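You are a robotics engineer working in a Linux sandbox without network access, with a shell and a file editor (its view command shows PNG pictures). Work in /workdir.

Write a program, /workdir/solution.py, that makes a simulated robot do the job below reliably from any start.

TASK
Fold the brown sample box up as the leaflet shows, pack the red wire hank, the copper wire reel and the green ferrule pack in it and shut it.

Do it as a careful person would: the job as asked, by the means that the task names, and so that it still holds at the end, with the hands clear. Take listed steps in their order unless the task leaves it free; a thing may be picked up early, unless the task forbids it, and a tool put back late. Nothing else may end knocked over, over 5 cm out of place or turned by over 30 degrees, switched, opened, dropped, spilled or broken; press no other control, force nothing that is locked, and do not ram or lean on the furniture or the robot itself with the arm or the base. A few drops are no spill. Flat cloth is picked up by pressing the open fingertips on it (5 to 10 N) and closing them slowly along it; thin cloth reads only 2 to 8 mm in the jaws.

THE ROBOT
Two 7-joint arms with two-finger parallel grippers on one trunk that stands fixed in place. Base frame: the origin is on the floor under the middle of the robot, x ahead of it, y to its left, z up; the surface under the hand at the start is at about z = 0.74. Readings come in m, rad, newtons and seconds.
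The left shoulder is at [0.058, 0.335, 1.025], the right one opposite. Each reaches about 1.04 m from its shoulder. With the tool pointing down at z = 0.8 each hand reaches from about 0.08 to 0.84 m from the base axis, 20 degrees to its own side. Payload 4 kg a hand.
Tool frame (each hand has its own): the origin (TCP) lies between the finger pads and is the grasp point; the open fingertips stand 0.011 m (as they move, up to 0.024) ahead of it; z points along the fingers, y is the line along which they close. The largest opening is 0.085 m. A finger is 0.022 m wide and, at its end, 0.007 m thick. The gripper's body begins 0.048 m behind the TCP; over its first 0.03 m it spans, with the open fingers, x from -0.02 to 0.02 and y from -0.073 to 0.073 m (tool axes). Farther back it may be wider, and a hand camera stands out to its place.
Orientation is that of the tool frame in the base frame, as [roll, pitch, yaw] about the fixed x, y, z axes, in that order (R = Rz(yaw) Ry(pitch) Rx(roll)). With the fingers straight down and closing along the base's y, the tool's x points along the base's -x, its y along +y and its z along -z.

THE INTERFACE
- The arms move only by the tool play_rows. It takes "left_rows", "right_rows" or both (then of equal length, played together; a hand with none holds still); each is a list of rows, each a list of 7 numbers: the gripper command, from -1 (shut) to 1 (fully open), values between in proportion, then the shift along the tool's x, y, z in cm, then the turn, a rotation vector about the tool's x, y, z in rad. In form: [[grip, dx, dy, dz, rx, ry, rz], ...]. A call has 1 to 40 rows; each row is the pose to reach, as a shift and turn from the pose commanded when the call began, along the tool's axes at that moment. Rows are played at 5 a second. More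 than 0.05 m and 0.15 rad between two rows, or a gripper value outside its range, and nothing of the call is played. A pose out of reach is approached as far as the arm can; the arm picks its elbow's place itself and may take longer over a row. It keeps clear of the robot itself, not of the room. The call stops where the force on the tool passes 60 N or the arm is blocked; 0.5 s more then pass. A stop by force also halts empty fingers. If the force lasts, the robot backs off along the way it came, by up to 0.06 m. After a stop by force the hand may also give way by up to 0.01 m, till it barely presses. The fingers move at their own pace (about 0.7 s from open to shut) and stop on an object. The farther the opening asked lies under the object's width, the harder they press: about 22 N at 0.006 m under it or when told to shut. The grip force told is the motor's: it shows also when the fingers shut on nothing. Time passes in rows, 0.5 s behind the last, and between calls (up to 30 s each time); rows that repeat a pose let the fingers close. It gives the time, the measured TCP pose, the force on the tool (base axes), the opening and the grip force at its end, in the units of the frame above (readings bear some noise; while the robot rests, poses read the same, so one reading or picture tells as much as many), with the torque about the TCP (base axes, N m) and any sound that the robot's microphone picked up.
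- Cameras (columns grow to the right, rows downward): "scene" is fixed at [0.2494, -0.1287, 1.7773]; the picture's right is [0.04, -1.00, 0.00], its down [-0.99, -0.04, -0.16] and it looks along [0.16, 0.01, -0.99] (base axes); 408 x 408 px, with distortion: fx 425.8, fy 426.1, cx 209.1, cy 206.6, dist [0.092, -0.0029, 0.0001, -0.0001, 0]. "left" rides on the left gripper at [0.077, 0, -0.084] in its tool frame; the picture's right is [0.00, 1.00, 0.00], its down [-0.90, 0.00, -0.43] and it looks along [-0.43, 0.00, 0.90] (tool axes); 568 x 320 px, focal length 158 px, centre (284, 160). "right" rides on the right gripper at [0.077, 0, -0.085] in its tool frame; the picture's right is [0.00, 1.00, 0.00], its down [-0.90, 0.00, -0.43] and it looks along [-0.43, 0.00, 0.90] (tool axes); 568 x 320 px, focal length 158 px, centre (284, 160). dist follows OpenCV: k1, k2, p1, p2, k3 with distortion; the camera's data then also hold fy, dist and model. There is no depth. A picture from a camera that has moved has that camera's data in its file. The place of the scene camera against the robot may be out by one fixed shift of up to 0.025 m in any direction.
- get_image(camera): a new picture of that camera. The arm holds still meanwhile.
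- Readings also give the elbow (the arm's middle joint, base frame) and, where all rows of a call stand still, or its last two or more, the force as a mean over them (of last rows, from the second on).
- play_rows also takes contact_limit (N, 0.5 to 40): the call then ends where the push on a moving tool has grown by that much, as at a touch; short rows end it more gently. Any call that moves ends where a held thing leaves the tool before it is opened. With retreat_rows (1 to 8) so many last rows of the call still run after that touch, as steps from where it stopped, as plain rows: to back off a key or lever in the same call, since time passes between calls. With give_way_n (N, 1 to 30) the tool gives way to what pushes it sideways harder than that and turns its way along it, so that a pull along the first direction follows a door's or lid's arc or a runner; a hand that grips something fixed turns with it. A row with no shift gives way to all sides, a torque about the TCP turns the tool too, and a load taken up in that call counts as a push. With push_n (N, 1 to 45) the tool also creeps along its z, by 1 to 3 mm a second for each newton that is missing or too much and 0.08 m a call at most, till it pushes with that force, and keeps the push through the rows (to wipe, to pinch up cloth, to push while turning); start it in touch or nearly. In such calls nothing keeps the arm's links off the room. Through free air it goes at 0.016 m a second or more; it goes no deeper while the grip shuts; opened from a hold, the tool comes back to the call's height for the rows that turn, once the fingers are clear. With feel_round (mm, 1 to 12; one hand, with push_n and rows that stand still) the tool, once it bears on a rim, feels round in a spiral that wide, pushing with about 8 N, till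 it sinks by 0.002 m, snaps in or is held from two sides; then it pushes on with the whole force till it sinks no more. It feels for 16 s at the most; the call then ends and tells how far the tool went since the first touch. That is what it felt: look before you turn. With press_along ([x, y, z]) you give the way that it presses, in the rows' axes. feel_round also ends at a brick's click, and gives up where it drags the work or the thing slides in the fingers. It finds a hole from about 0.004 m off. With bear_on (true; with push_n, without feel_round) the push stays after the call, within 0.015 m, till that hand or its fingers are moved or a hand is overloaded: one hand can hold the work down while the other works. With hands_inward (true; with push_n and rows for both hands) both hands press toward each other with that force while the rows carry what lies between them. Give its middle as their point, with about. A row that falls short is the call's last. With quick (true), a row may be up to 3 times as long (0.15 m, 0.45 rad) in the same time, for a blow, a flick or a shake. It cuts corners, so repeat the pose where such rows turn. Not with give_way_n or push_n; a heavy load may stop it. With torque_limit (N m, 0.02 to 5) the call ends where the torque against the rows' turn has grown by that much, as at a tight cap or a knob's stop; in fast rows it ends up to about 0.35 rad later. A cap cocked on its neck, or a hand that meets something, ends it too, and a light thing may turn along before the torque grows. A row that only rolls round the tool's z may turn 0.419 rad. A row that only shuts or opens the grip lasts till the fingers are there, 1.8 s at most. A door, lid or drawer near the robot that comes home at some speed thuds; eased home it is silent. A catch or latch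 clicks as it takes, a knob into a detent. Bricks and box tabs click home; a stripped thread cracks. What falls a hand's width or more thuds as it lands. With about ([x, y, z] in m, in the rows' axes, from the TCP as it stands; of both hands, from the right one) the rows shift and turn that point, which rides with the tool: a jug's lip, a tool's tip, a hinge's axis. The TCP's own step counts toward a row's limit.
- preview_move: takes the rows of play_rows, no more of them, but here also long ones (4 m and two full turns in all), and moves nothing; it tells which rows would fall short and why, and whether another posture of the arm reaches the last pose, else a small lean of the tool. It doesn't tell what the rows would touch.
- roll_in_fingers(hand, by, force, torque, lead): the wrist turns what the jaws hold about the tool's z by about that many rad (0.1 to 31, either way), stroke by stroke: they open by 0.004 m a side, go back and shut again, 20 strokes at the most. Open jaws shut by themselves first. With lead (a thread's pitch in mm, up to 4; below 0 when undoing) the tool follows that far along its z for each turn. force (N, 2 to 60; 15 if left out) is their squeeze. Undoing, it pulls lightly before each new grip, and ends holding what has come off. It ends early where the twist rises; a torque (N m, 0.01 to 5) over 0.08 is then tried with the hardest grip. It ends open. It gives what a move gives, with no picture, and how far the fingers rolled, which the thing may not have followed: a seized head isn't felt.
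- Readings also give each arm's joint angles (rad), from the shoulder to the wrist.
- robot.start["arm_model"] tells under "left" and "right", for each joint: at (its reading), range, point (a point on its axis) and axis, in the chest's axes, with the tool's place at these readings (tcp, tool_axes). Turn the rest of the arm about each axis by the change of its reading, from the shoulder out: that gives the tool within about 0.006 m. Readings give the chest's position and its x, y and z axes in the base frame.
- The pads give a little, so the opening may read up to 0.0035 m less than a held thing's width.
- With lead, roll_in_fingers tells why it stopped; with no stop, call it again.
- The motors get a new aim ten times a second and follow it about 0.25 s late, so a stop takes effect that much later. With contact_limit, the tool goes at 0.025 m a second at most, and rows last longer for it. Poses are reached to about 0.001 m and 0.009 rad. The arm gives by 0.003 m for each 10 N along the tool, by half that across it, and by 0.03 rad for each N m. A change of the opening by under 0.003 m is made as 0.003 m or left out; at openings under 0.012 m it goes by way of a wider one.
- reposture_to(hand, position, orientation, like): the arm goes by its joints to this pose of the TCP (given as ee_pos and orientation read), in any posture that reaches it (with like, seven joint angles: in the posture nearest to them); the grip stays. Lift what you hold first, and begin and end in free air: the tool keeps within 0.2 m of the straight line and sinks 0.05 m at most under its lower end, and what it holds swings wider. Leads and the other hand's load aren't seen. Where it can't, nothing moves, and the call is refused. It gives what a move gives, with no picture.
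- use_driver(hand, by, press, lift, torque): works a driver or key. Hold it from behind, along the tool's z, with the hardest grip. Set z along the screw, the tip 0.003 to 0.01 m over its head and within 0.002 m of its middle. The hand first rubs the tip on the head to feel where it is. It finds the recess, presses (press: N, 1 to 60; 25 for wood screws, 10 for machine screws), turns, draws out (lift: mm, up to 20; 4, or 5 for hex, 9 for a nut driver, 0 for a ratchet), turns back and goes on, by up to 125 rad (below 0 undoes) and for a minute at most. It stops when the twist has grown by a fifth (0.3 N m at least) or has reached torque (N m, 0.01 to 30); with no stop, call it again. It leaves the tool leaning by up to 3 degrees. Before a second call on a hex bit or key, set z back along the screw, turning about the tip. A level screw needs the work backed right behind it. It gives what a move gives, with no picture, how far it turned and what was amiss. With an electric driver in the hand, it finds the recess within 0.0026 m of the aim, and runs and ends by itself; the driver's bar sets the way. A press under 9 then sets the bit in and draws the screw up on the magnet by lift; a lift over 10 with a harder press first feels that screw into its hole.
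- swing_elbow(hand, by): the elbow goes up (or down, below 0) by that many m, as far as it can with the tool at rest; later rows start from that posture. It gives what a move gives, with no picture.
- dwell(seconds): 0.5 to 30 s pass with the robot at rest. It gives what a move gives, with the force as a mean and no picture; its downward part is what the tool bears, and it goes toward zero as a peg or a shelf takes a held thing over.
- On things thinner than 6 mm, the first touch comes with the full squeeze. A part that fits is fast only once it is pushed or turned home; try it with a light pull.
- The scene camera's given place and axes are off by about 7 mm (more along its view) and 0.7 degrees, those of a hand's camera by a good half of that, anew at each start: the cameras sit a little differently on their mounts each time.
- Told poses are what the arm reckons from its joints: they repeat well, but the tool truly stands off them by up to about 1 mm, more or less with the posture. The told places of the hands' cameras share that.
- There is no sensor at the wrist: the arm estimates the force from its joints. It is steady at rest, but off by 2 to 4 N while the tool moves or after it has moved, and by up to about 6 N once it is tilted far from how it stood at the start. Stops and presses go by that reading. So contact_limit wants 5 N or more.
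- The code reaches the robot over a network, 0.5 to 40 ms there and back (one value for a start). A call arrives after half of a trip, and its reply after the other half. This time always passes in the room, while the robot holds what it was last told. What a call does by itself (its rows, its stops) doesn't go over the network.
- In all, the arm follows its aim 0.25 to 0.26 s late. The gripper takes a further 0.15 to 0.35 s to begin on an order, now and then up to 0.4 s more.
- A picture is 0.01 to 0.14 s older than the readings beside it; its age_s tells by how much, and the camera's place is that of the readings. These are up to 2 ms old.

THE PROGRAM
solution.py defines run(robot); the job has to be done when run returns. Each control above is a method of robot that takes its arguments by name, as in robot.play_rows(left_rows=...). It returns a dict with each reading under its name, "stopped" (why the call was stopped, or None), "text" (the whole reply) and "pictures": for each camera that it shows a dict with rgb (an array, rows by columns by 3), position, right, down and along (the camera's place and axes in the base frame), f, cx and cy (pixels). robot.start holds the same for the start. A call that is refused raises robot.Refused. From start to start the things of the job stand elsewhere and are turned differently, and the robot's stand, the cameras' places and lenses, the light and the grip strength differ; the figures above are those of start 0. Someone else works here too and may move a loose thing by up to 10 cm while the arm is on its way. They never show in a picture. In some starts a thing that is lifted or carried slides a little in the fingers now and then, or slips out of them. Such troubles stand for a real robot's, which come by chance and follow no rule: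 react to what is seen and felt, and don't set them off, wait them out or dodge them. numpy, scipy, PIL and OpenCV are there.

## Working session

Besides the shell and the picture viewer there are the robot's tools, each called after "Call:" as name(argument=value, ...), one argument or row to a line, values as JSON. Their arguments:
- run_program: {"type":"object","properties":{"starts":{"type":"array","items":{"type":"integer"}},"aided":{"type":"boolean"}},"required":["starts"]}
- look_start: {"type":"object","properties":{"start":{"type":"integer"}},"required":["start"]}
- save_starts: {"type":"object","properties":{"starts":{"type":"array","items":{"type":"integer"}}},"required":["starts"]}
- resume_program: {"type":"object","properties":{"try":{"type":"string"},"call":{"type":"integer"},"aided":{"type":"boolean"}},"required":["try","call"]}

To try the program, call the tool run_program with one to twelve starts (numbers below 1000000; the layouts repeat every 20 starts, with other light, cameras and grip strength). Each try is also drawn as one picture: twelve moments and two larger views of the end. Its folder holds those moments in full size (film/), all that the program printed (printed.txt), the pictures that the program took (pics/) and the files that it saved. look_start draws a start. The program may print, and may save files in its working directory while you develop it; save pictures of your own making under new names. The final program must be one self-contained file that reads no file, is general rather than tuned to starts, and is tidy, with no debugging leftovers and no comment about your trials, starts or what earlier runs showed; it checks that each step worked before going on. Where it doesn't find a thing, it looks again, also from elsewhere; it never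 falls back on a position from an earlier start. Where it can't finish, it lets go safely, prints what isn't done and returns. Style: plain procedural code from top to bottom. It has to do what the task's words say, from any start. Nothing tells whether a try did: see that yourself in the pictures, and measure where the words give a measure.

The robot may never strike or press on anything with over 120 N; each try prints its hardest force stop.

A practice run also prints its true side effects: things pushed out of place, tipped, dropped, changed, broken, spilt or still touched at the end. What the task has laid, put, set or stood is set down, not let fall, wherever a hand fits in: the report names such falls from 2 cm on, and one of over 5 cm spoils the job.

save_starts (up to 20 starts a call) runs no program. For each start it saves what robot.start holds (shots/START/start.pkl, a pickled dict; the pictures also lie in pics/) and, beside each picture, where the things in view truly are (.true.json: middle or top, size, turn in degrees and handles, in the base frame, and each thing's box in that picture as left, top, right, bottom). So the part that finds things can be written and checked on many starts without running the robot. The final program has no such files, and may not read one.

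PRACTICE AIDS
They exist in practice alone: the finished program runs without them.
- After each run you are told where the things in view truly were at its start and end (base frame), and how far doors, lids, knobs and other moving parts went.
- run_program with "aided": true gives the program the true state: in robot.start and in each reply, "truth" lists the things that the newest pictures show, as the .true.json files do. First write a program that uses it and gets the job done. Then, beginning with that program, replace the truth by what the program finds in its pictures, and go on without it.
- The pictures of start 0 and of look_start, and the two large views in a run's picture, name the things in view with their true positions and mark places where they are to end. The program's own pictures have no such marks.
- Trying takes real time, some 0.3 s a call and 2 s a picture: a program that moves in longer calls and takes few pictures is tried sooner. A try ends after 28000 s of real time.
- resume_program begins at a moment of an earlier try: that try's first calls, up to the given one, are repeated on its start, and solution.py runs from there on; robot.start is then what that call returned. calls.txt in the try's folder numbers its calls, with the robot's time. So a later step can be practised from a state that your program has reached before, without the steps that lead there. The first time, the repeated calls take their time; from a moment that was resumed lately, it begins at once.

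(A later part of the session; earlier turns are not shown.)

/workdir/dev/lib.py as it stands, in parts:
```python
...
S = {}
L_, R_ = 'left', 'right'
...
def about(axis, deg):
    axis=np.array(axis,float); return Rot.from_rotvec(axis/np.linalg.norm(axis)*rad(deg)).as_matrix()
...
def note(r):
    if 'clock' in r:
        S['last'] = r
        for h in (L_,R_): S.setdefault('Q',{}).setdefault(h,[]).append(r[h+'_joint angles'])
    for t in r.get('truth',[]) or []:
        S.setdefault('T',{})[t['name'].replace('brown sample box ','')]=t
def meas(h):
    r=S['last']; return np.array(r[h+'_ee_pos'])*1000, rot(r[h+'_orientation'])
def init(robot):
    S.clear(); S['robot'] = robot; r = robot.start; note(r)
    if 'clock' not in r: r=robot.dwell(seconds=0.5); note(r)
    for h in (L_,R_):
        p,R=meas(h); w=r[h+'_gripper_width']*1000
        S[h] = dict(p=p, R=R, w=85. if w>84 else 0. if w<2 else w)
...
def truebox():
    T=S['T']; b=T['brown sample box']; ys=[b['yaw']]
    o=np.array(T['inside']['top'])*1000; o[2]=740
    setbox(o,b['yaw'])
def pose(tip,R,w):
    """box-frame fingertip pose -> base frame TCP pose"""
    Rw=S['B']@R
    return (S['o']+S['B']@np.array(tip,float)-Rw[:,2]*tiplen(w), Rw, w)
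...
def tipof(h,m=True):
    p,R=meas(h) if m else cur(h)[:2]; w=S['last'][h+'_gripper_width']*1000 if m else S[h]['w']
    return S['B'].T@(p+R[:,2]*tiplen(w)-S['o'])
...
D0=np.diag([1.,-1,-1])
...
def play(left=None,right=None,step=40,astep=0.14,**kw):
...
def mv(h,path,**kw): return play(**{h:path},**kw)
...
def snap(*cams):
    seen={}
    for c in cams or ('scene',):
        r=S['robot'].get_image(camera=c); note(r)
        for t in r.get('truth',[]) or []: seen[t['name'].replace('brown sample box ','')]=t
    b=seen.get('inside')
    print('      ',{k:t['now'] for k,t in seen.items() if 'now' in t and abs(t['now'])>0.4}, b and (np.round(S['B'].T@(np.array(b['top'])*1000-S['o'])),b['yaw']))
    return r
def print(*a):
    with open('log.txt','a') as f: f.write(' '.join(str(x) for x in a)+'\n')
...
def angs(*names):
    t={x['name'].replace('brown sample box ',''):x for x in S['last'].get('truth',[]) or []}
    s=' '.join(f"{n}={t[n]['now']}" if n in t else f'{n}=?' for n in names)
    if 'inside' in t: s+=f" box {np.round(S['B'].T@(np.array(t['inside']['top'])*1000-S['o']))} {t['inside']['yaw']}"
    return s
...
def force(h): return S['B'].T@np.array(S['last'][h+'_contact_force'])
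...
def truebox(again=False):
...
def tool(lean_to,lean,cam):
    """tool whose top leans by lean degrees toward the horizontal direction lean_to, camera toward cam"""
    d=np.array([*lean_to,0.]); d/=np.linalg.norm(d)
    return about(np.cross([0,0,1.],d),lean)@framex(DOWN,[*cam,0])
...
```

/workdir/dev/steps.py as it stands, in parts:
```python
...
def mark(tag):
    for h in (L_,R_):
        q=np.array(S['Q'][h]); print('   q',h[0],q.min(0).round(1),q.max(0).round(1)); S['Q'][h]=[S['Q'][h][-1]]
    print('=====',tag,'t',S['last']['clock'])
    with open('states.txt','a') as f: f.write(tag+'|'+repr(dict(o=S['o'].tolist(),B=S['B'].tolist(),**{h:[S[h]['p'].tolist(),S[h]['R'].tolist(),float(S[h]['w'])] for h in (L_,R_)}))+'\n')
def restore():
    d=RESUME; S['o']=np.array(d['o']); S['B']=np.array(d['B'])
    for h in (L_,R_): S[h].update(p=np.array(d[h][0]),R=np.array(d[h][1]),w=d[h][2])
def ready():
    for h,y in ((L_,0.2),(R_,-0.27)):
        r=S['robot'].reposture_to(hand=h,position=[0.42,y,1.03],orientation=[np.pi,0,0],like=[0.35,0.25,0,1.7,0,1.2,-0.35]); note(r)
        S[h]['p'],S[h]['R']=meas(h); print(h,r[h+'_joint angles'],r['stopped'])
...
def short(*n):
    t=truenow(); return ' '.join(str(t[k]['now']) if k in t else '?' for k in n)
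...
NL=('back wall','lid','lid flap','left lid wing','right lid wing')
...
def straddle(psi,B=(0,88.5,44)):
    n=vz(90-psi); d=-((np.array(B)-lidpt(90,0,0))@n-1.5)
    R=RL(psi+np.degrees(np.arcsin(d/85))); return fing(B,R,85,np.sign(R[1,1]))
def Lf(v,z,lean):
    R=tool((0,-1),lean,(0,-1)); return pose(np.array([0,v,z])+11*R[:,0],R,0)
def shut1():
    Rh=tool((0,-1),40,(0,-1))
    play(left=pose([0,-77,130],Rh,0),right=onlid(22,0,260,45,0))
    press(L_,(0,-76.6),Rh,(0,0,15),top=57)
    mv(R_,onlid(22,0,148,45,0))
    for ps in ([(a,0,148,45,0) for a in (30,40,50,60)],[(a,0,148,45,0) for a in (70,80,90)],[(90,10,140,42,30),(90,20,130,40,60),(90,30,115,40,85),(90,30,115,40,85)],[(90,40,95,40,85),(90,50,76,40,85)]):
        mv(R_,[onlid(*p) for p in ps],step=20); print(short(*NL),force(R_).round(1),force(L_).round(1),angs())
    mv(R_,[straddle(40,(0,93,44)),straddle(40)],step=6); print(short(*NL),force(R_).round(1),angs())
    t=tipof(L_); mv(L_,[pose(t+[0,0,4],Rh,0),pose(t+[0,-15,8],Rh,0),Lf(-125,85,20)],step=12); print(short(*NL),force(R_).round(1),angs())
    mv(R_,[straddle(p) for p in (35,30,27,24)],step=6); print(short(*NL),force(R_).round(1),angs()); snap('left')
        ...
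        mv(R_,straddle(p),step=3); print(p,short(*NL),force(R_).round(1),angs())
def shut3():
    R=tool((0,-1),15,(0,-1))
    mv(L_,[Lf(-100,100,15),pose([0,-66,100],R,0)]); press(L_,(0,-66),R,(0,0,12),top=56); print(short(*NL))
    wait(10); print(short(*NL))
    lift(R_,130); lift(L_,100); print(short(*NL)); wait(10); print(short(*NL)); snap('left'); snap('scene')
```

```bash
cd /workdir; ./lg | grep -v '^ q' | cut -c1-200
```

```text
/workdir/runs/038_start2
box [425.6 -55.9] 177.62 6
pressed box [-0. 0. 3.] 178.0 t=277.4 | r tip [ 0.5 275.4 7.5] cmd [ 2.5 276. -6.4] F [ 0. -1.2 31.7] w 0.0
push 1.8 8.1 12.9 Rwing=0.1 box [-0. 0. 3.] 178.0 t=280.4 | l tip [ 91. 214.1 1.4] cmd [ 79.2 213. 0.5] F [13.3 -5.7 3.2] w 62.4
top Rwing=49.1 box [-0. 0. 3.] 177.0 t=284.5 | l tip [ 75. 213.9 35. ] cmd [ 63.1 213. 31.9] F [12.9 -3.9 6.7] w 62.4
out Rwing=21.6 box [-0. 0. 3.] 177.0
held Rwing=158.1 box [-0. 0. 3.] 177.0 t=301.3 | l tip [ 17.9 214.4 15.9] cmd [ 18.2 213. 11.8] F [-0.2 1.9 2.3] w 60.8
end Rwing=93.8 box [1. 0. 3.] 177.0
 {'Rwing': 93.8, 'Rbe': 94.4, 'Lbe': 90.5, 'Rside': 90.6, 'Lside': 89.8, 'Rfe': 89.6, 'iw': 93.3} (array([1., 0., 3.]), 177.0)
box [425.2 -56.5] 177.18 5
pressed box [0. 1. 3.] 177.0 t=320.1 | l tip [ 0.5 171.1 5.6] cmd [ 5.4 165.3 -17.3] F [ 3.9 -4.5 30.7] w 0.0
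push 1.6 9.2 11.4 Lwing=2.6 box [-1. 0. 3.] 177.0 t=323.1 | r tip [-89.6 251.4 3.6] cmd [-80.6 250. -0.2] F [-12.8 -0.1 -1. ] w 61.6
top Lwing=55.0 box [-2. 1. 3.] 176.0 t=327.2 | r tip [-70.3 251.4 38.1] cmd [-63.9 250. 33.2] F [-7.9 1.3 4.5] w 61.6
out Lwing=25.0 box [-2. 1. 3.] 176.0
held Lwing=157.9 box [-2. 1. 3.] 176.0 t=344.0 | r tip [-17.4 249.8 15.3] cmd [-18.2 250. 11.8] F [ 1.4 -0.8 2.6] w 60.4
end Lwing=93.7 box [-2. 1. 3.] 176.0
 {'Lwing': 93.7, 'Lbe': 90.5, 'Rbe': 94.4, 'Rwing': 93.8, 'Rside': 90.5, 'Lside': 89.8, 'iw': 93.3} (array([-2., 1., 3.]), 176.0)
box [427.2 -57.7] 176.49 5
===== wings t 348.8
pressed box [0. 0. 3.] 176.0 t=361.4 | l tip [ 0.7 175.2 5.3] cmd [ 5.8 168.6 -17.9] F [ 3. -3.8 28.9] w 0.0
push 1.3 9.7 10.9 flap=0.2 box [0. 0. 3.] 176.0 t=364.4 | r tip [ -0.3 313.8 2. ] cmd [ -0. 305.3 0.5] F [ 3. 16.9 1.5] w 62.4
top flap=56.3 box [0. 0. 3.] 176.0 t=368.5 | r tip [ -0.2 294.3 38.7] cmd [ 0. 288.2 33.6] F [ 2.4 10. 9.6] w 62.0
out flap=25.3 box [0. 0. 3.] 176.0
held flap=125.5 box [-1. 0. 3.] 176.0 t=385.3 | r tip [ 0.4 253.2 28.8] cmd [ -0. 253. 27.5] F [0. 0. 0.9] w 60.4
end flap=73.7 box [0. 0. 3.] 176.0
 {'flap': 73.7, 'Rwing': 93.8, 'Lwing': 93.7, 'Lbe': 90.5, 'Rbe': 94.4, 'Rside': 90.5, 'Lside': 89.8, 'wt': 85.9, 'iw': 93.3} (array([0., 0., 3.]), 176.0)
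box [427.2 -57.9] 176.5 5
===== flap t 389.3
pressed box [0. 0. 3.] 176.0 t=397.1 | l tip [ 0.1 -0.3 7.6] cmd [ 1.1 -2.4 -0.5] F [ 2.6 -1.4 12.9] w 0.0
pinched flap=71.5 box [0. 0. 3.] 176.0 t=401.6 | r tip [ 0.3 305.9 15.9] cmd [ -0. 306. 16.7] F [ 1. 0.2 -0.3] w 3.2
bw=23.0 lid=9.6 flap=55.5 box [0. 1. 3.] 176.0 t=403.8 | r tip [ 0.8 272.4 125.4] cmd [ 0. 272.6 125.6] F [ 1.2 -3.5 -3.7] w 2.8 | l tip [0.1 0.8 7.6] cmd [ 1.1 -2.4 -0.5] F [ 2.7 -0.4 13. ] w 0.0
bw=54.0 lid=7.8 flap=42.3 box [0. 1. 3.] 176.0 t=405.9 | r tip [ 0.5 189.5 204.5] cmd [ 0. 188.9 204.2] F [ 0.4 -3.2 -7.3] w 3.2 | l tip [-0.1 1.2 8. ] cmd [ 1.1 -2.4 -0.5] F [ 2.8 0.2 14.2] w 0.0
bw=84.6 lid=6.2 flap=30.0 box [-1. 1. 4.] 176.0 t=408.1 | r tip [ -0. 78.9 231.8] cmd [ -0. 76.5 231.3] F [-1.1 -0.9 -7.7] w 3.2 | l tip [-0.3 1. 8. ] cmd [ 1.1 -2.4 -0.5] F [ 2.7 0.1 14.5] w 0.0
 {'flap': 29.9, 'iw': 93.3, 'fw': 89.5, 'wt': 85.9, 'Rside': 90.5, 'Lside': 89.8, 'Lfe': 89.6, 'bw': 84.8, 'Rbe': 94.3, 'Lbe': 90.5, 'lid': 5.9, 'Lwing': 93.7} (array([0., 0., 4.]), 176.0)
bw=47.3 lid=1.4 flap=61.3 box [0. 1. 3.] 176.0 t=418.0 | r tip [ -0.1 223.9 177.6] cmd [ -0. 223.8 177.1] F [ 0.7 -5.9 -5.3] w 2.8
 {'wt': 85.9, 'iw': 93.3, 'fw': 89.5, 'flap': 62.1, 'Rside': 90.5, 'Lside': 89.8, 'Lfe': 89.6, 'Rbe': 94.3, 'Lbe': 90.5, 'bw': 36.3, 'Rwing': 93.7} (array([0., 0., 3.]), 176.0)
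 {'wt': 85.9, 'iw': 93.3, 'fw': 89.5, 'flap': 62.1, 'Rside': 90.5, 'Lside': 89.8, 'Lfe': 89.6, 'Rbe': 94.3, 'Lbe': 90.5, 'bw': 36.3, 'Rwing': 93.7} (array([0., 0., 3.]), 176.0)
box [427.2 -58.4] 176.42 6
===== back t 421.1
pressed box [ 0. -0. 3.] 176.0 t=429.1 | l tip [ 0.8 -76.6 62.7] cmd [ 1.4 -77.8 55.6] F [ 3.9 -0.8 15.3] w 0.0
? 2.4 62.1 93.7 93.7 [ 1. 0.9 -2.2] [ 4.5 -2. 15.7] box [ 0. -0. 4.] 176.0
? 6.5 62.1 93.6 93.7 [ 1.7 -0.4 0. ] [ 4.6 -2.6 15.6] box [ 0. -0. 4.] 176.0
90.5 28.0 62.1 93.6 93.7 [ 0.5 0. -0.3] [ 3.2 -1.9 15. ] box [ 0. -0. 3.] 176.0
90.5 47.9 62.1 93.6 93.7 [-0.2 1. 1. ] [ 3. -1.8 15.1] box [ 0. -0. 3.] 176.0
90.5 47.5 62.1 93.6 93.7 [ 0. 1. -0.2] box [ 0. -0. 4.] 176.0
90.5 45.4 62.1 93.6 93.7 [-0.2 -0.2 0.9] box [ 1. -4. 3.] 177.0
90.5 58.5 62.1 93.6 93.7 [0.2 0.4 1.1] box [ 0. -12. 3.] 177.0
 {'bw': 90.5, 'lid': 58.5, 'flap': 62.1, 'wt': 85.9, 'Rbe': 94.2, 'Lbe': 90.4, 'fw': 89.5, 'iw': 93.3, 'Rwing': 93.7, 'Lfe': 89.6, 'Lwing': 93.6} (array([ 0., -12., 3.]), 177.0)
===== shut1 t 441.8
90.5 58.4 62.1 93.6 93.7 [ 2. -1.1 -1.7] [0.4 0.2 1. ] box [ 0. -12. 3.] 177.0
90.4 58.2 68.9 93.6 93.7 [ 1.8 -2.2 -1.1] [0.5 0.7 1.5] box [ 0. -12. 3.] 177.0
90.5 56.9 84.5 93.6 93.7 [ 0.7 -2.9 -1.8] [1.4 1.6 2.9] box [ 0. -12. 3.] 177.0
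90.5 57.4 102.5 93.6 93.7 [ 1. -2.7 -1.8] [1.4 1. 2.5] box [ 0. -12. 3.] 177.0
20 90.5 59.9 107.1 93.6 93.7 [ 0.8 -2.7 -1.6] [ 1.5 -0. 3.4] box [ 0. -12. 3.] 177.0
16 90.5 64.9 116.3 93.6 93.7 [ 0.4 -3.1 -2.7] [0.2 1.7 4.3] box [ 0. -12. 3.] 177.0
13 90.5 68.5 120.3 93.6 93.7 [ 1. -2.6 -1.2] [1.8 1.4 4.3] box [ 0. -12. 3.] 177.0
11 88.8 72.2 120.2 93.6 93.7 [ 0.5 -2.7 -2.5] [1.5 1.7 3.2] box [ 0. -12. 3.] 177.0
90.5 73.8 66.5 93.6 93.7 [ 0.5 0.4 -0.4] box [ 0. -15. 3.] 177.0
 {'flap': 66.5, 'bw': 90.5, 'wt': 85.9, 'lid': 73.8, 'Rbe': 94.2, 'Lbe': 90.4, 'fw': 89.5, 'iw': 93.3, 'Lfe': 89.6, 'Rwing': 93.7, 'Lwing': 93.6} (array([ 0., -15., 3.]), 177.0)
7 90.5 78.2 66.3 93.6 93.7 [ 1.5 1.5 -0.8] box [ 0. -16. 3.] 177.0
4 90.4 81.6 64.5 93.6 93.7 [ 1.1 -0.4 1. ] box [ 1. -17. 3.] 177.0
1 90.5 84.1 52.5 93.6 93.7 [0.6 0.8 2.2] box [ 1. -17. 3.] 177.0
===== shut2 t 454.1
pressed box [ 0. -17. 3.] 177.0 t=460.7 | l tip [ 0.2 -64. 60.1] cmd [ 1.7 -64.8 54.2] F [ 0. -0.4 10. ] w 0.0
88.4 90.7 -9.6 93.6 93.7
87.6 92.3 -29.6 93.6 93.7
83.3 63.2 -5.8 93.6 93.7
83.3 63.2 -4.6 93.5 93.7
 {'flap': -4.6, 'lid': 63.2, 'wt': 85.8, 'Lwing': 93.5, 'Rwing': 93.7, 'iw': 93.4, 'fw': 89.5, 'Lfe': 89.6, 'bw': 83.3, 'Rbe': 89.5, 'Lbe': 89.2} (array([ 1., -18., 3.]), 177.0)
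 {'flap': -4.6, 'lid': 63.2, 'wt': 85.8, 'Lwing': 93.5, 'Rwing': 93.7, 'iw': 93.4, 'fw': 89.5, 'Lfe': 89.6, 'bw': 83.3, 'Rbe': 89.5, 'Lbe': 89.2} (array([ 1., -18., 3.]), 177.0)
===== shut3 t 484.8
164 348.8 s get_image
184 389.3 s get_image
202 421.1 s play_rows
220 441.8 s get_image
233 454.1 s play_rows
244 484.8 s dwell
```

```bash
cd /workdir; python3 - <<'E'
s=open('dev/steps.py').read()
a=s.index("    mv(R_,[straddle(40,(0,93,44))"); b=s.index('def shut3')
new='''    mv(R_,[straddle(38,(0,93,44)),straddle(38)],step=6); print(short(*NL),force(R_).round(1),angs())
    t=tipof(L_); mv(L_,[pose(t+[0,0,3],Rh,0),Lf(-104,72,36),Lf(-104,44,33),Lf(-90,44,33)],step=15); print(short(*NL),force(R_).round(1),angs())
    mv(R_,[straddle(p) for p in (33,28,24,21)],step=6); print(short(*NL),force(R_).round(1),angs())
def shut2():
    mv(L_,[Lf(-108,50,28),Lf(-110,72,15)],step=15); print(short(*NL),angs())
    for v,z in ((-95,70),(-85,66),(-74,65)):
        mv(L_,Lf(v,z,15),step=5); print(short(*NL),force(L_).round(1),force(R_).round(1),angs())
    for p in (16,12,9,7):
        mv(R_,straddle(p),step=3); print(p,short(*NL),force(L_).round(1),force(R_).round(1),angs())
    mv(L_,[Lf(-85,66,15),Lf(-110,80,15)],step=6); print(short(*NL),force(R_).round(1),angs()); snap('left')
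    for p in (3,0):
        mv(R_,straddle(p),step=3); print(p,short(*NL),force(R_).round(1),angs())
'''
s=s[:a]+new+s[b:]
open('dev/steps.py','w').write(s)
E
cat > dev/e14.py <<'E'
def run(robot):
    init(robot); restore()
    shut1(); mark('shut1'); shut2(); mark('shut2'); shut3(); mark('shut3')
E
./mk e14 038 back
```

```text
(no output)
```

Call:
resume_program(
  try="runs/038_start2",
  call=202,
  aided=true,
)

```text
start 2: the program ran to its end; ended at 485 s after 40 calls; force stops 0; side effects: none; picture: runs/039_start2/film.png
truly, at the start (base frame, m): brown sample box middle [0.397, -0.123, 0.741], turned 167.0 degrees; red wire hank middle [0.341, 0.248, 0.749], turned -125.0 degrees; brown sample box inside top [0.396, -0.125, 0.743], turned 167.0 degrees; copper wire reel middle [0.562, 0.245, 0.75], turned -82.0 degrees; green ferrule pack middle [0.432, 0.335, 0.75], turned 104.0 degrees; brown sample box left side middle [0.502, -0.147, 0.741], turned to -0.0 degrees (shut 90.0, open 0.0); brown sample box front wall middle [0.422, -0.013, 0.741], turned to -0.0 degrees (shut 90.0, open 0.0); brown sample box left front ear middle [0.527, -0.038, 0.741], turned to -0.0 degrees (shut 90.0, open 0.0); brown sample box wall top middle [0.428, 0.016, 0.741], turned to -0.0 degrees (shut 90.0, open 0.0); brown sample box inner wall middle [0.435, 0.045, 0.741], turned to -0.0 degrees (shut 90.0, open 0.0); brown sample box right side middle [0.291, -0.099, 0.741], turned to -0.0 degrees (shut 90.0, open 0.0); brown sample box back wall middle [0.371, -0.234, 0.741], turned to -0.0 degrees (shut 90.0, open 0.0); brown sample box right front ear middle [0.316, 0.011, 0.741], turned to -0.0 degrees (shut 90.0, open 0.0); brown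 sample box left back ear middle [0.477, -0.257, 0.741], turned to 0.0 degrees (shut 90.0, open 0.0); brown sample box right back ear middle [0.266, -0.209, 0.741], turned to 0.0 degrees (shut 90.0, open 0.0); leaflet middle [0.767, -0.045, 0.873], turned -90.0 degrees
truly, at the end (base frame, m): brown sample box middle [0.427, -0.052, 0.741], turned 177.0 degrees; red wire hank middle [0.341, 0.248, 0.749], turned -125.0 degrees; copper wire reel middle [0.562, 0.245, 0.75], turned -82.0 degrees; green ferrule pack middle [0.432, 0.335, 0.75], turned 104.0 degrees; brown sample box wall top middle [0.432, 0.031, 0.795], turned to 85.7 degrees (shut 90.0, open 0.0); brown sample box lid middle [0.427, -0.059, 0.791], turned to 94.5 degrees (shut 90.0, open 0.0); brown sample box inner wall middle [0.432, 0.027, 0.769], turned to 93.5 degrees (shut 90.0, open 0.0); brown sample box front wall middle [0.432, 0.034, 0.768], turned to 89.5 degrees (shut 90.0, open 0.0); brown sample box lid flap middle [0.431, 0.023, 0.766], turned to 85.2 degrees (shut 90.0, open 0.0); brown sample box back wall middle [0.422, -0.14, 0.768], turned to 87.8 degrees (shut 90.0, open 0.0); brown sample box left lid wing middle [0.502, -0.061, 0.77], turned to 93.4 degrees (shut 90.0, open 0.0); brown sample box right lid wing middle [0.351, -0.052, 0.77], turned to 93.5 degrees (shut 90.0, open 0.0); brown sample box left side middle [0.509, -0.057, 0.768], turned to 89.7 degrees (shut 90.0, open 0.0); brown sample box right side middle [0.346, -0.048, 0.768], turned to 90.5 degrees (shut 90.0, open 0.0); leaflet middle [0.767, -0.045, 0.873], turned -90.0 degrees
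truly, parts that move: brown sample box left side turns from 90 (shut) to 0 (open) degrees: -0 at the start, -0 to 89.8 on the way, 89.7 at the end; brown sample box front wall turns from 90 (shut) to 0 (open) degrees: -0 at the start, -0 to 89.7 on the way, 89.5 at the end; brown sample box left front ear turns from 90 (shut) to 0 (open) degrees: -0 at the start, -0 to -0 on the way, -0 at the end; brown sample box wall top turns from 90 (shut) to 0 (open) degrees: -0 at the start, -0 to 85.9 on the way, 85.7 at the end; brown sample box inner wall turns from 90 (shut) to 0 (open) degrees: -0 at the start, -0 to 93.5 on the way, 93.5 at the end; brown sample box right side turns from 90 (shut) to 0 (open) degrees: -0 at the start, -0 to 90.6 on the way, 90.5 at the end; brown sample box back wall turns from 90 (shut) to 0 (open) degrees: -0 at the start, -0.2 to 90.5 on the way, 87.8 at the end; brown sample box right front ear turns from 90 (shut) to 0 (open) degrees: -0 at the start, -0 to -0 on the way, -0 at the end
```

```bash
cd /workdir; ./lg | grep -v '^ q' | cut -c1-200; ./pv
```

```text
/workdir/runs/039_start2
pressed box [ 0. -0. 3.] 176.0 t=429.2 | l tip [ 0.5 -76.9 62.8] cmd [ 1.3 -78.5 55.6] F [ 3.7 -0.3 15.3] w 0.0
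? 2.4 62.1 93.7 93.7 [ 0.7 1.1 -1.9] [ 3.9 -1.3 15.3] box [ 0. -0. 4.] 176.0
83.2 6.5 62.1 93.6 93.7 [ 2.4 -0.1 0. ] [ 3.9 -2. 15.5] box [ 0. -0. 5.] 176.0
90.5 28.0 62.1 93.6 93.7 [0.7 0.3 0. ] [ 3.7 -0.8 15.3] box [ 0. -0. 3.] 176.0
90.5 47.6 62.1 93.6 93.7 [0.9 0.6 0.9] [ 3.3 -0.5 15.3] box [ 0. -0. 3.] 176.0
90.5 49.1 62.1 93.6 93.7 [0.5 0.1 0. ] box [ 0. -0. 4.] 176.0
90.5 49.2 62.1 93.6 93.7 [-0.1 0.5 -0.8] box [ 0. -0. 3.] 176.0
90.5 66.3 62.1 93.6 93.7 [ 0.5 2.1 -0.5] box [ 0. -0. 3.] 176.0
===== shut1 t 442.0
90.5 66.3 62.1 93.6 93.7 box [ 0. -0. 3.] 176.0
90.4 66.2 63.3 93.6 93.7 [ 1. -1.1 -1.6] [0.5 0.5 0.5] box [ 0. -0. 3.] 176.0
90.4 64.9 79.2 93.6 93.7 [ 0.5 -2.3 -1.3] [1. 2.4 2.8] box [ 0. -0. 3.] 176.0
90.1 64.6 95.9 93.6 93.7 [ 0.8 -2.6 -1.4] [1.1 2.1 3.5] box [ 0. -0. 3.] 176.0
16 90.5 70.6 104.8 93.6 93.7 [ 0.9 -2. -1.4] [-0.6 2.1 1.5] box [ 0. -0. 3.] 176.0
12 90.3 74.4 104.8 93.6 93.7 [ 0.1 -2.2 -2.4] [1.9 2.1 0.1] box [ 1. -0. 3.] 177.0
9 89.1 78.5 103.3 93.6 93.7 [ 0.2 -2.3 -1.6] [-0.3 0.4 1.7] box [ 0. -0. 3.] 177.0
7 86.9 82.5 95.8 93.6 93.7 [-0. -3. -1.9] [-0. 0.2 1.7] box [0. 1. 3.] 177.0
87.0 83.7 92.3 93.6 93.7 [ 0.7 -1. -0.3] box [ 0. -3. 3.] 177.0
 {'lid': 83.7, 'bw': 87.0, 'wt': 85.7, 'flap': 92.3, 'Rbe': 91.0, 'Lbe': 90.4, 'fw': 89.5, 'iw': 93.5, 'Rwing': 93.7, 'Lwing': 93.6, 'Rside': 90.5} (array([ 0., -3., 3.]), 177.0)
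3 87.2 87.4 90.9 93.6 93.7 [1.3 0.6 0.4] box [ 2. -4. 3.] 177.0
0 87.5 90.9 88.6 93.5 93.6 [ 2.5 -0.6 -0.3] box [ 1. -4. 3.] 177.0
===== shut2 t 454.4
pressed box [ 1. -4. 3.] 177.0 t=461.0 | l tip [ -1.5 -66.5 51.3] cmd [ -0.4 -66.6 44.9] F [ 3.2 -1.1 10.4] w 0.0
87.8 94.6 85.2 93.4 93.5
87.8 94.6 85.2 93.4 93.5
87.8 94.5 85.2 93.4 93.5
87.8 94.5 85.2 93.4 93.5
 {'wt': 85.7, 'lid': 94.5, 'iw': 93.5, 'fw': 89.5, 'flap': 85.2, 'bw': 87.8, 'Lbe': 89.5, 'Rbe': 89.5, 'Lwing': 93.4, 'Rwing': 93.5, 'Lside': 89.7} (array([ 1., -4., 3.]), 177.0)
 {'wt': 85.7, 'lid': 94.5, 'iw': 93.5, 'fw': 89.5, 'flap': 85.2, 'bw': 87.8, 'Lbe': 89.5, 'Rbe': 89.5, 'Lwing': 93.4, 'Rwing': 93.5, 'Lside': 89.7} (array([ 1., -4., 3.]), 177.0)
===== shut3 t 485.0
217 442.0 s play_rows
229 454.4 s play_rows
241 485.0 s get_image
/workdir/runs/039_start2 ['273_left.png', '288_left.png', '289_scene.png']
```

View /workdir/v.png

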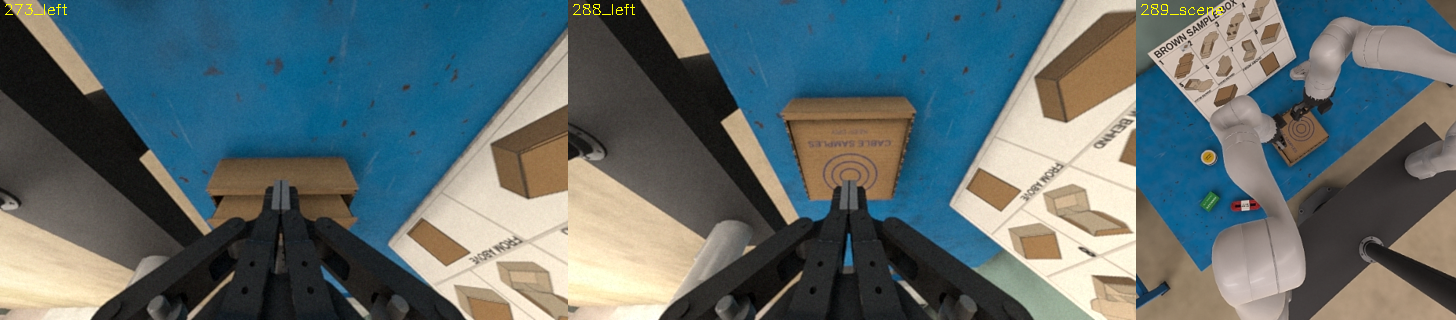

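```bash
cd /workdir; cat tab.py | head -30; python3 tab.py | cut -c1-220; ls shots/0/pics runs/039_start2/pics | head -30; cat runs/039_start2/pics/288_left.json; cat top.py | head -30
```

```text
import json, numpy as np, pickle
for s in range(20):
    T={}
    for c in ['scene','left','right']:
        for t in json.load(open(f'shots/{s}/pics/000_{c}.true.json'))['things']:
            T[t['name']]=t
    b=T['brown sample box']; i=T['brown sample box inside']
    d=pickle.load(open(f'shots/{s}/start.pkl','rb'))
    l=T.get('leaflet',{})
    print(s,b['centre'],b['size'],b['yaw'], 'leaf',l.get('centre'),l.get('yaw'), 'L',d['left_ee_pos'],'R',d['right_ee_pos'], d['chest position'][2])
    print('     ',[(n[:3],T[n]['centre'],T[n]['size'],T[n]['yaw']) for n in ['red wire hank','copper wire reel','green ferrule pack'] if n in T],[k for k in T if k[:3] not in('bro','red','cop','gre','lea') ])
0 [0.432, -0.197, 0.741] [0.163, 0.173, 0.003] 142.0 leaf [0.77, -0.162, 0.873] -90.0 L [0.5079, 0.1939, 0.9969] R [0.4989, -0.3353, 0.9969] 1.025
      [('red', [0.586, 0.092, 0.749], [0.103, 0.039, 0.018], -84.0), ('cop', [0.373, 0.048, 0.75], [0.052, 0.052, 0.02], -59.0), ('gre', [0.354, 0.144, 0.75], [0.06, 0.04, 0.02], 111.0)] []
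1 [0.432, -0.232, 0.741] [0.163, 0.173, 0.003] -154.0 leaf None None L [0.5354, 0.0931, 0.9748] R [0.5022, -0.3569, 1.005] 1.0248
      [('red', [0.536, 0.187, 0.749], [0.103, 0.039, 0.018], -108.0), ('cop', [0.385, 0.072, 0.75], [0.052, 0.052, 0.02], 21.0), ('gre', [0.582, 0.018, 0.75], [0.06, 0.04, 0.02], 175.0)] []
2 [0.397, -0.123, 0.741] [0.163, 0.173, 0.003] 167.0 leaf [0.767, -0.045, 0.873] -90.0 L [0.462, 0.2858, 1.0419] R [0.4509, -0.0904, 1.065] 1.0247
      [('red', [0.341, 0.248, 0.749], [0.103, 0.039, 0.018], -125.0), ('cop', [0.562, 0.245, 0.75], [0.052, 0.052, 0.02], -82.0), ('gre', [0.432, 0.335, 0.75], [0.06, 0.04, 0.02], 104.0)] []
3 [0.509, -0.19, 0.741] [0.163, 0.173, 0.003] 179.0 leaf None None L [0.5238, 0.1449, 0.984] R [0.4721, -0.2698, 1.0107] 1.0249
      [('red', [0.525, 0.155, 0.749], [0.103, 0.039, 0.018], -123.0), ('cop', [0.319, -0.114, 0.75], [0.052, 0.052, 0.02], -10.0), ('gre', [0.376, 0.202, 0.75], [0.06, 0.04, 0.02], -142.0)] []
4 [0.45, -0.236, 0.741] [0.163, 0.173, 0.003] 176.0 leaf None None L [0.5213, 0.1527, 1.0319] R [0.476, -0.2624, 1.0247] 1.0248
      [('red', [0.601, 0.062, 0.749], [0.103, 0.039, 0.018], 7.0), ('cop', [0.476, 0.065, 0.75], [0.052, 0.052, 0.02], 85.0), ('gre', [0.355, 0.107, 0.75], [0.06, 0.04, 0.02], 133.0)] []
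5 [0.535, -0.186, 0.741] [0.163, 0.173, 0.003] 149.0 leaf None None L [0.4456, 0.1136, 1.0741] R [0.4768, -0.2607, 1.0038] 1.0248
      [('red', [0.616, 0.131, 0.749], [0.103, 0.039, 0.018], -68.0), ('cop', [0.328, 0.193, 0.75], [0.052, 0.052, 0.02], 59.0), ('gre', [0.366, -0.049, 0.75], [0.06, 0.04, 0.02], -63.0)] []
6 [0.389, -0.13, 0.741] [0.163, 0.173, 0.003] 166.0 leaf [0.721, -0.267, 0.873] -76.0 L [0.4897, 0.2361, 1.0494] R [0.5162, -0.1703, 0.9837] 1.0247
      [('red', [0.436, 0.182, 0.749], [0.103, 0.039, 0.018], 72.0), ('cop', [0.633, 0.008, 0.75], [0.052, 0.052, 0.02], 76.0), ('gre', [0.314, 0.123, 0.75], [0.06, 0.04, 0.02], 12.0)] []
7 [0.479, -0.018, 0.741] [0.163, 0.173, 0.003] 171.0 leaf None None L [0.4423, 0.3157, 1.0631] R [0.4577, -0.0445, 0.9963] 1.0246
      [('red', [0.74, 0.173, 0.749], [0.103, 0.039, 0.018], 18.0), ('cop', [0.456, 0.356, 0.75], [0.052, 0.052, 0.02], -61.0), ('gre', [0.437, 0.241, 0.75], [0.06, 0.04, 0.02], 76.0)] []
8 [0.485, -0.161, 0.741] [0.163, 0.173, 0.003] -171.0 leaf [0.759, -0.126, 0.873] -76.0 L [0.4387, 0.1375, 1.0608] R [0.4899, -0.2356, 1.0043] 1.0248
      [('red', [0.555, 0.08, 0.749], [0.103, 0.039, 0.018], 102.0), ('cop', [0.572, 0.196, 0.75], [0.052, 0.052, 0.02], 42.0), ('gre', [0.439, 0.112, 0.75], [0.06, 0.04, 0.02], -161.0)] []
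9 [0.425, -0.169, 0.741] [0.163, 0.173, 0.003] -158.0 leaf None None L [0.4464, 0.1099, 1.0666] R [0.5038, -0.2038, 1.0256] 1.0249
      [('red', [0.664, 0.032, 0.749], [0.103, 0.039, 0.018], -90.0), ('cop', [0.51, 0.098, 0.75], [0.052, 0.052, 0.02], 94.0), ('gre', [0.389, 0.187, 0.75], [0.06, 0.04, 0.02], 75.0)] []
10 [0.491, -0.127, 0.741] [0.163, 0.173, 0.003] 171.0 leaf [0.759, -0.175, 0.873] -89.0 L [0.5139, 0.1757, 0.9867] R [0.5083, -0.1909, 1.0403] 1.0248
      [('red', [0.448, 0.239, 0.749], [0.103, 0.039, 0.018], -142.0), ('cop', [0.295, 0.158, 0.75], [0.052, 0.052, 0.02], 99.0), ('gre', [0.304, 0.043, 0.75], [0.06, 0.04, 0.02], -4.0)] []
11 [0.389, -0.127, 0.741] [0.163, 0.173, 0.003] -178.0 leaf [0.734, -0.162, 0.873] -101.0 L [0.4743, 0.265, 1.0079] R [0.5345, -0.095, 0.9788] 1.0247
      [('red', [0.449, 0.201, 0.749], [0.103, 0.039, 0.018], -89.0), ('cop', [0.38, 0.17, 0.75], [0.052, 0.052, 0.02], -171.0), ('gre', [0.297, 0.209, 0.75], [0.06, 0.04, 0.02], -152.0)] []
12 [0.476, -0.235, 0.741] [0.163, 0.173, 0.003] -157.0 leaf [0.795, -0.22, 0.873] -87.0 L [0.513, 0.1802, 0.9863] R [0.4876, -0.2414, 1.0716] 1.0248
      [('red', [0.7, 0.108, 0.749], [0.103, 0.039, 0.018], 35.0), ('cop', [0.603, -0.029, 0.75], [0.052, 0.052, 0.02], -113.0), ('gre', [0.488, 0.129, 0.75], [0.06, 0.04, 0.02], 180.0)] []
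13 [0.379, -0.164, 0.741] [0.163, 0.173, 0.003] 175.0 leaf [0.767, -0.302, 0.873] -78.0 L [0.5177, 0.1657, 1.0188] R [0.4932, -0.2282, 0.9794] 1.0247
      [('red', [0.638, 0.117, 0.749], [0.103, 0.039, 0.018], 32.0), ('cop', [0.512, 0.056, 0.75], [0.052, 0.052, 0.02], 87.0), ('gre', [0.472, 0.15, 0.75], [0.06, 0.04, 0.02], 172.0)] []
14 [0.335, -0.176, 0.741] [0.163, 0.173, 0.003] -167.0 leaf [0.71, -0.23, 0.873] -88.0 L [0.5149, 0.1739, 1.0015] R [0.4977, -0.2178, 1.0493] 1.0248
      [('red', [0.447, 0.138, 0.749], [0.103, 0.039, 0.018], -151.0), ('cop', [0.295, 0.139, 0.75], [0.052, 0.052, 0.02], -45.0), ('gre', [0.566, 0.162, 0.75], [0.06, 0.04, 0.02], -160.0)] []
15 [0.534, -0.135, 0.741] [0.163, 0.173, 0.003] -176.0 leaf None None L [0.5079, 0.1932, 1.0247] R [0.5047, -0.2013, 0.9786] 1.0249
      [('red', [0.573, 0.141, 0.749], [0.103, 0.039, 0.018], 60.0), ('cop', [0.464, 0.143, 0.75], [0.052, 0.052, 0.02], -70.0), ('gre', [0.355, 0.048, 0.75], [0.06, 0.04, 0.02], -111.0)] []
16 [0.52, -0.211, 0.741] [0.163, 0.173, 0.003] 146.0 leaf None None L [0.5283, 0.1265, 0.9926] R [0.4709, -0.2718, 1.0766] 1.0246
      [('red', [0.605, 0.284, 0.749], [0.103, 0.039, 0.018], -169.0), ('cop', [0.476, 0.005, 0.75], [0.052, 0.052, 0.02], -67.0), ('gre', [0.675, 0.029, 0.75], [0.06, 0.04, 0.02], 133.0)] []
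17 [0.464, -0.113, 0.741] [0.163, 0.173, 0.003] -165.0 leaf None None L [0.4982, 0.2173, 1.0449] R [0.4392, -0.1371, 1.073] 1.0247
      [('red', [0.452, 0.247, 0.749], [0.103, 0.039, 0.018], 119.0), ('cop', [0.623, 0.251, 0.75], [0.052, 0.052, 0.02], 8.0), ('gre', [0.53, 0.116, 0.75], [0.06, 0.04, 0.02], 109.0)] []
18 [0.48, -0.25, 0.741] [0.163, 0.173, 0.003] -155.0 leaf None None L [0.5202, 0.1577, 1.0218] R [0.505, -0.3652, 1.01] 1.0249
      [('red', [0.476, 0.14, 0.749], [0.103, 0.039, 0.018], 152.0), ('cop', [0.639, 0.137, 0.75], [0.052, 0.052, 0.02], -161.0), ('gre', [0.403, 0.019, 0.75], [0.06, 0.04, 0.02], 44.0)] []
19 [0.445, -0.031, 0.741] [0.163, 0.173, 0.003] -171.0 leaf None None L [0.4952, 0.4412, 1.0277] R [0.3759, 0.0151, 1.0133] 1.0249
      [('red', [0.537, 0.301, 0.749], [0.103, 0.039, 0.018], 172.0), ('cop', [0.572, 0.396, 0.75], [0.052, 0.052, 0.02], 82.0), ('gre', [0.39, 0.302, 0.75], [0.06, 0.04, 0.02], -33.0)] []
runs/039_start2/pics:
273_left.json
273_left.png
288_left.json
288_left.png
289_scene.json
289_scene.png

shots/0/pics:
000_left.json
000_left.png
000_left.true.json
000_right.json
000_right.png
000_right.true.json
000_scene.json
000_scene.png
000_scene.true.json
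{"position": [0.4386, 0.1107, 0.9775], "right": [0.9977, -0.0681, 0.0082], "down": [-0.057, -0.7574, 0.6505], "along": [-0.038, -0.6494, -0.7595], "f": 158.4, "cx": 284.0, "cy": 160.0, "age_s": 0.109}import pickle, numpy as np, cv2
def project(c,P):
    d=P-c['position']; z=d@c['along']; x=d@c['right']/z; y=d@c['down']/z
    if 'dist' in c:
        k1,k2,p1,p2,k3=c['dist']; r=x*x+y*y; g=1+r*(k1+r*(k2+r*k3))
        x,y=x*g+2*p1*x*y+p2*(r+2*x*x), y*g+p1*(r+2*y*y)+2*p2*x*y
    return np.where(z>0.01,c['cx']+c['f']*x,-9), c['cy']+c.get('fy',c['f'])*y
if __name__!="__main__": raise SystemExit
ims=[]
X,Y=np.meshgrid(np.arange(1.0,0.05,-0.004),np.arange(0.65,-0.75,-0.004),indexing='ij')
P=np.dstack([X,Y,X*0+0.74])
for s in range(20):
    d=pickle.load(open(f'shots/{s}/start.pkl','rb')); out=np.zeros(X.shape+(3,),np.uint8)
    for n in ('left','scene'):
        c=d['pictures'][n]; u,v=project(c,P)
        im=cv2.remap(c['rgb'],u.astype('f4'),v.astype('f4'),cv2.INTER_LINEAR); ok=(u>0)&(v>0)&(u<c['rgb'].shape[1]-1)&(v<c['rgb'].shape[0]-1)
        out[ok]=im[ok]
    out=out[...,::-1].copy()
    px=lambda x,y:(int((0.65-y)/0.004),int((1.0-x)/0.004))
    cv2.rectangle(out,px(0.42+0.135,-0.05+0.2),px(0.42-0.135,-0.05-0.346),(0,255,255),1)
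    for x in (0.2,0.6): cv2.line(out,px(x,0.65),px(x,-0.75),(255,255,255),1)
    cv2.line(out,px(0.05,0.4),px(1,0.4),(255,255,255),1)
    cv2.putText(out,str(s),(3,15),0,0.6,(0,0,255),2); ims.append(out)
cv2.imwrite('v.png',np.vstack([np.hstack(ims[r*5:r*5+5]) for r in range(4)]))
```

```bash
cd /workdir; python3 top.py
```

```text
(no output)
```

View /workdir/v.png

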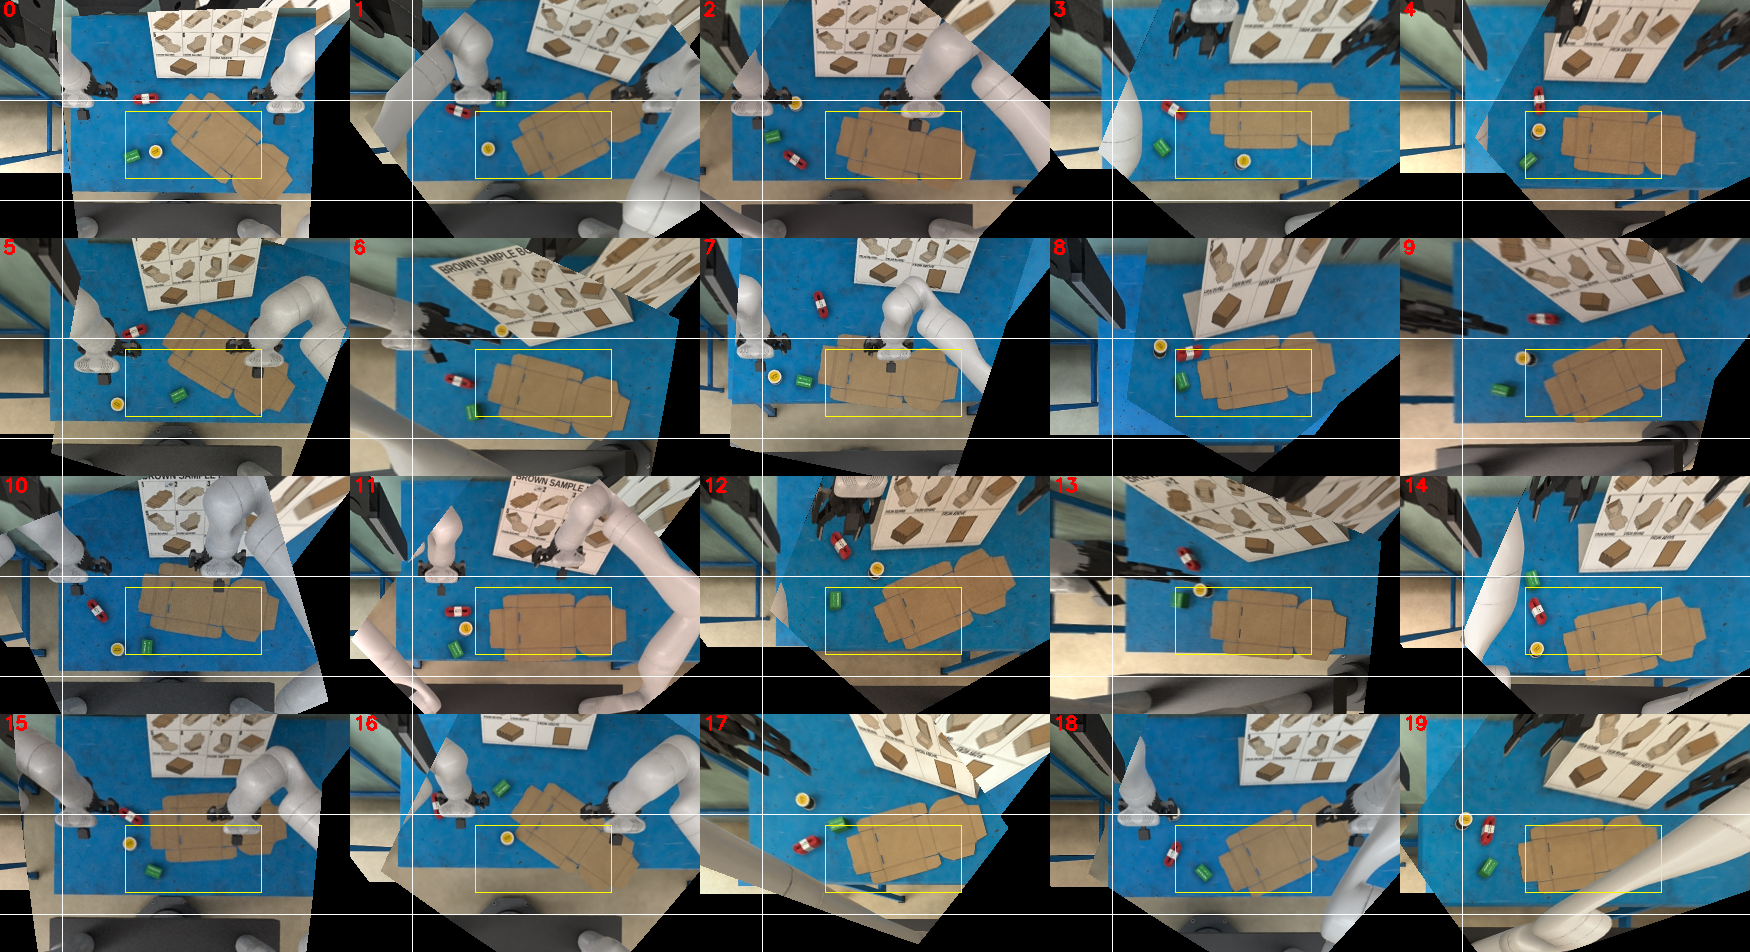

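```bash
cd /workdir; cat > dev/e20.py <<'E'
import pickle
def run(robot):
    init(robot); ready()
    out=[]
    def at(x,y,z,phi,w=85.): return (np.array([x,y,z],float),about([0,0,1],phi)@D0,w)
    def shot():
        for h in (L_,R_):
            r=robot.get_image(camera=h); note(r); c=dict(r['pictures'][h]); c['hand']=h; c['tool']=meas(h); out.append(c)
    play(left=at(480,170,1060,0),right=at(480,-250,1060,0)); shot()
    truebox(); o=S['o']
    Rl=S['B']@tool((0,-1),0,(0,-1)); Rr=S['B']@tool((0,1),0,(0,1))
    P=lambda u,v,z: o+S['B']@np.array([u,v,z])
    play(left=(P(0,-70,200),Rl,85.),right=(P(0,170,200),Rr,85.)); shot()
    play(left=(P(20,-110,180),S['B']@tool((0,-1),0,(-1,0)),85.),right=(P(20,170,180),S['B']@tool((0,1),0,(-1,0)),85.)); shot()
    play(left=(P(0,-170,200),Rr,85.),right=(P(0,230,200),Rl,85.)); shot()
    pickle.dump(dict(pics=out,T=S['T'],o=o,B=S['B']),open('data.pkl','wb')); mark('end')
E
./mk e20
```

```text
(no output)
```

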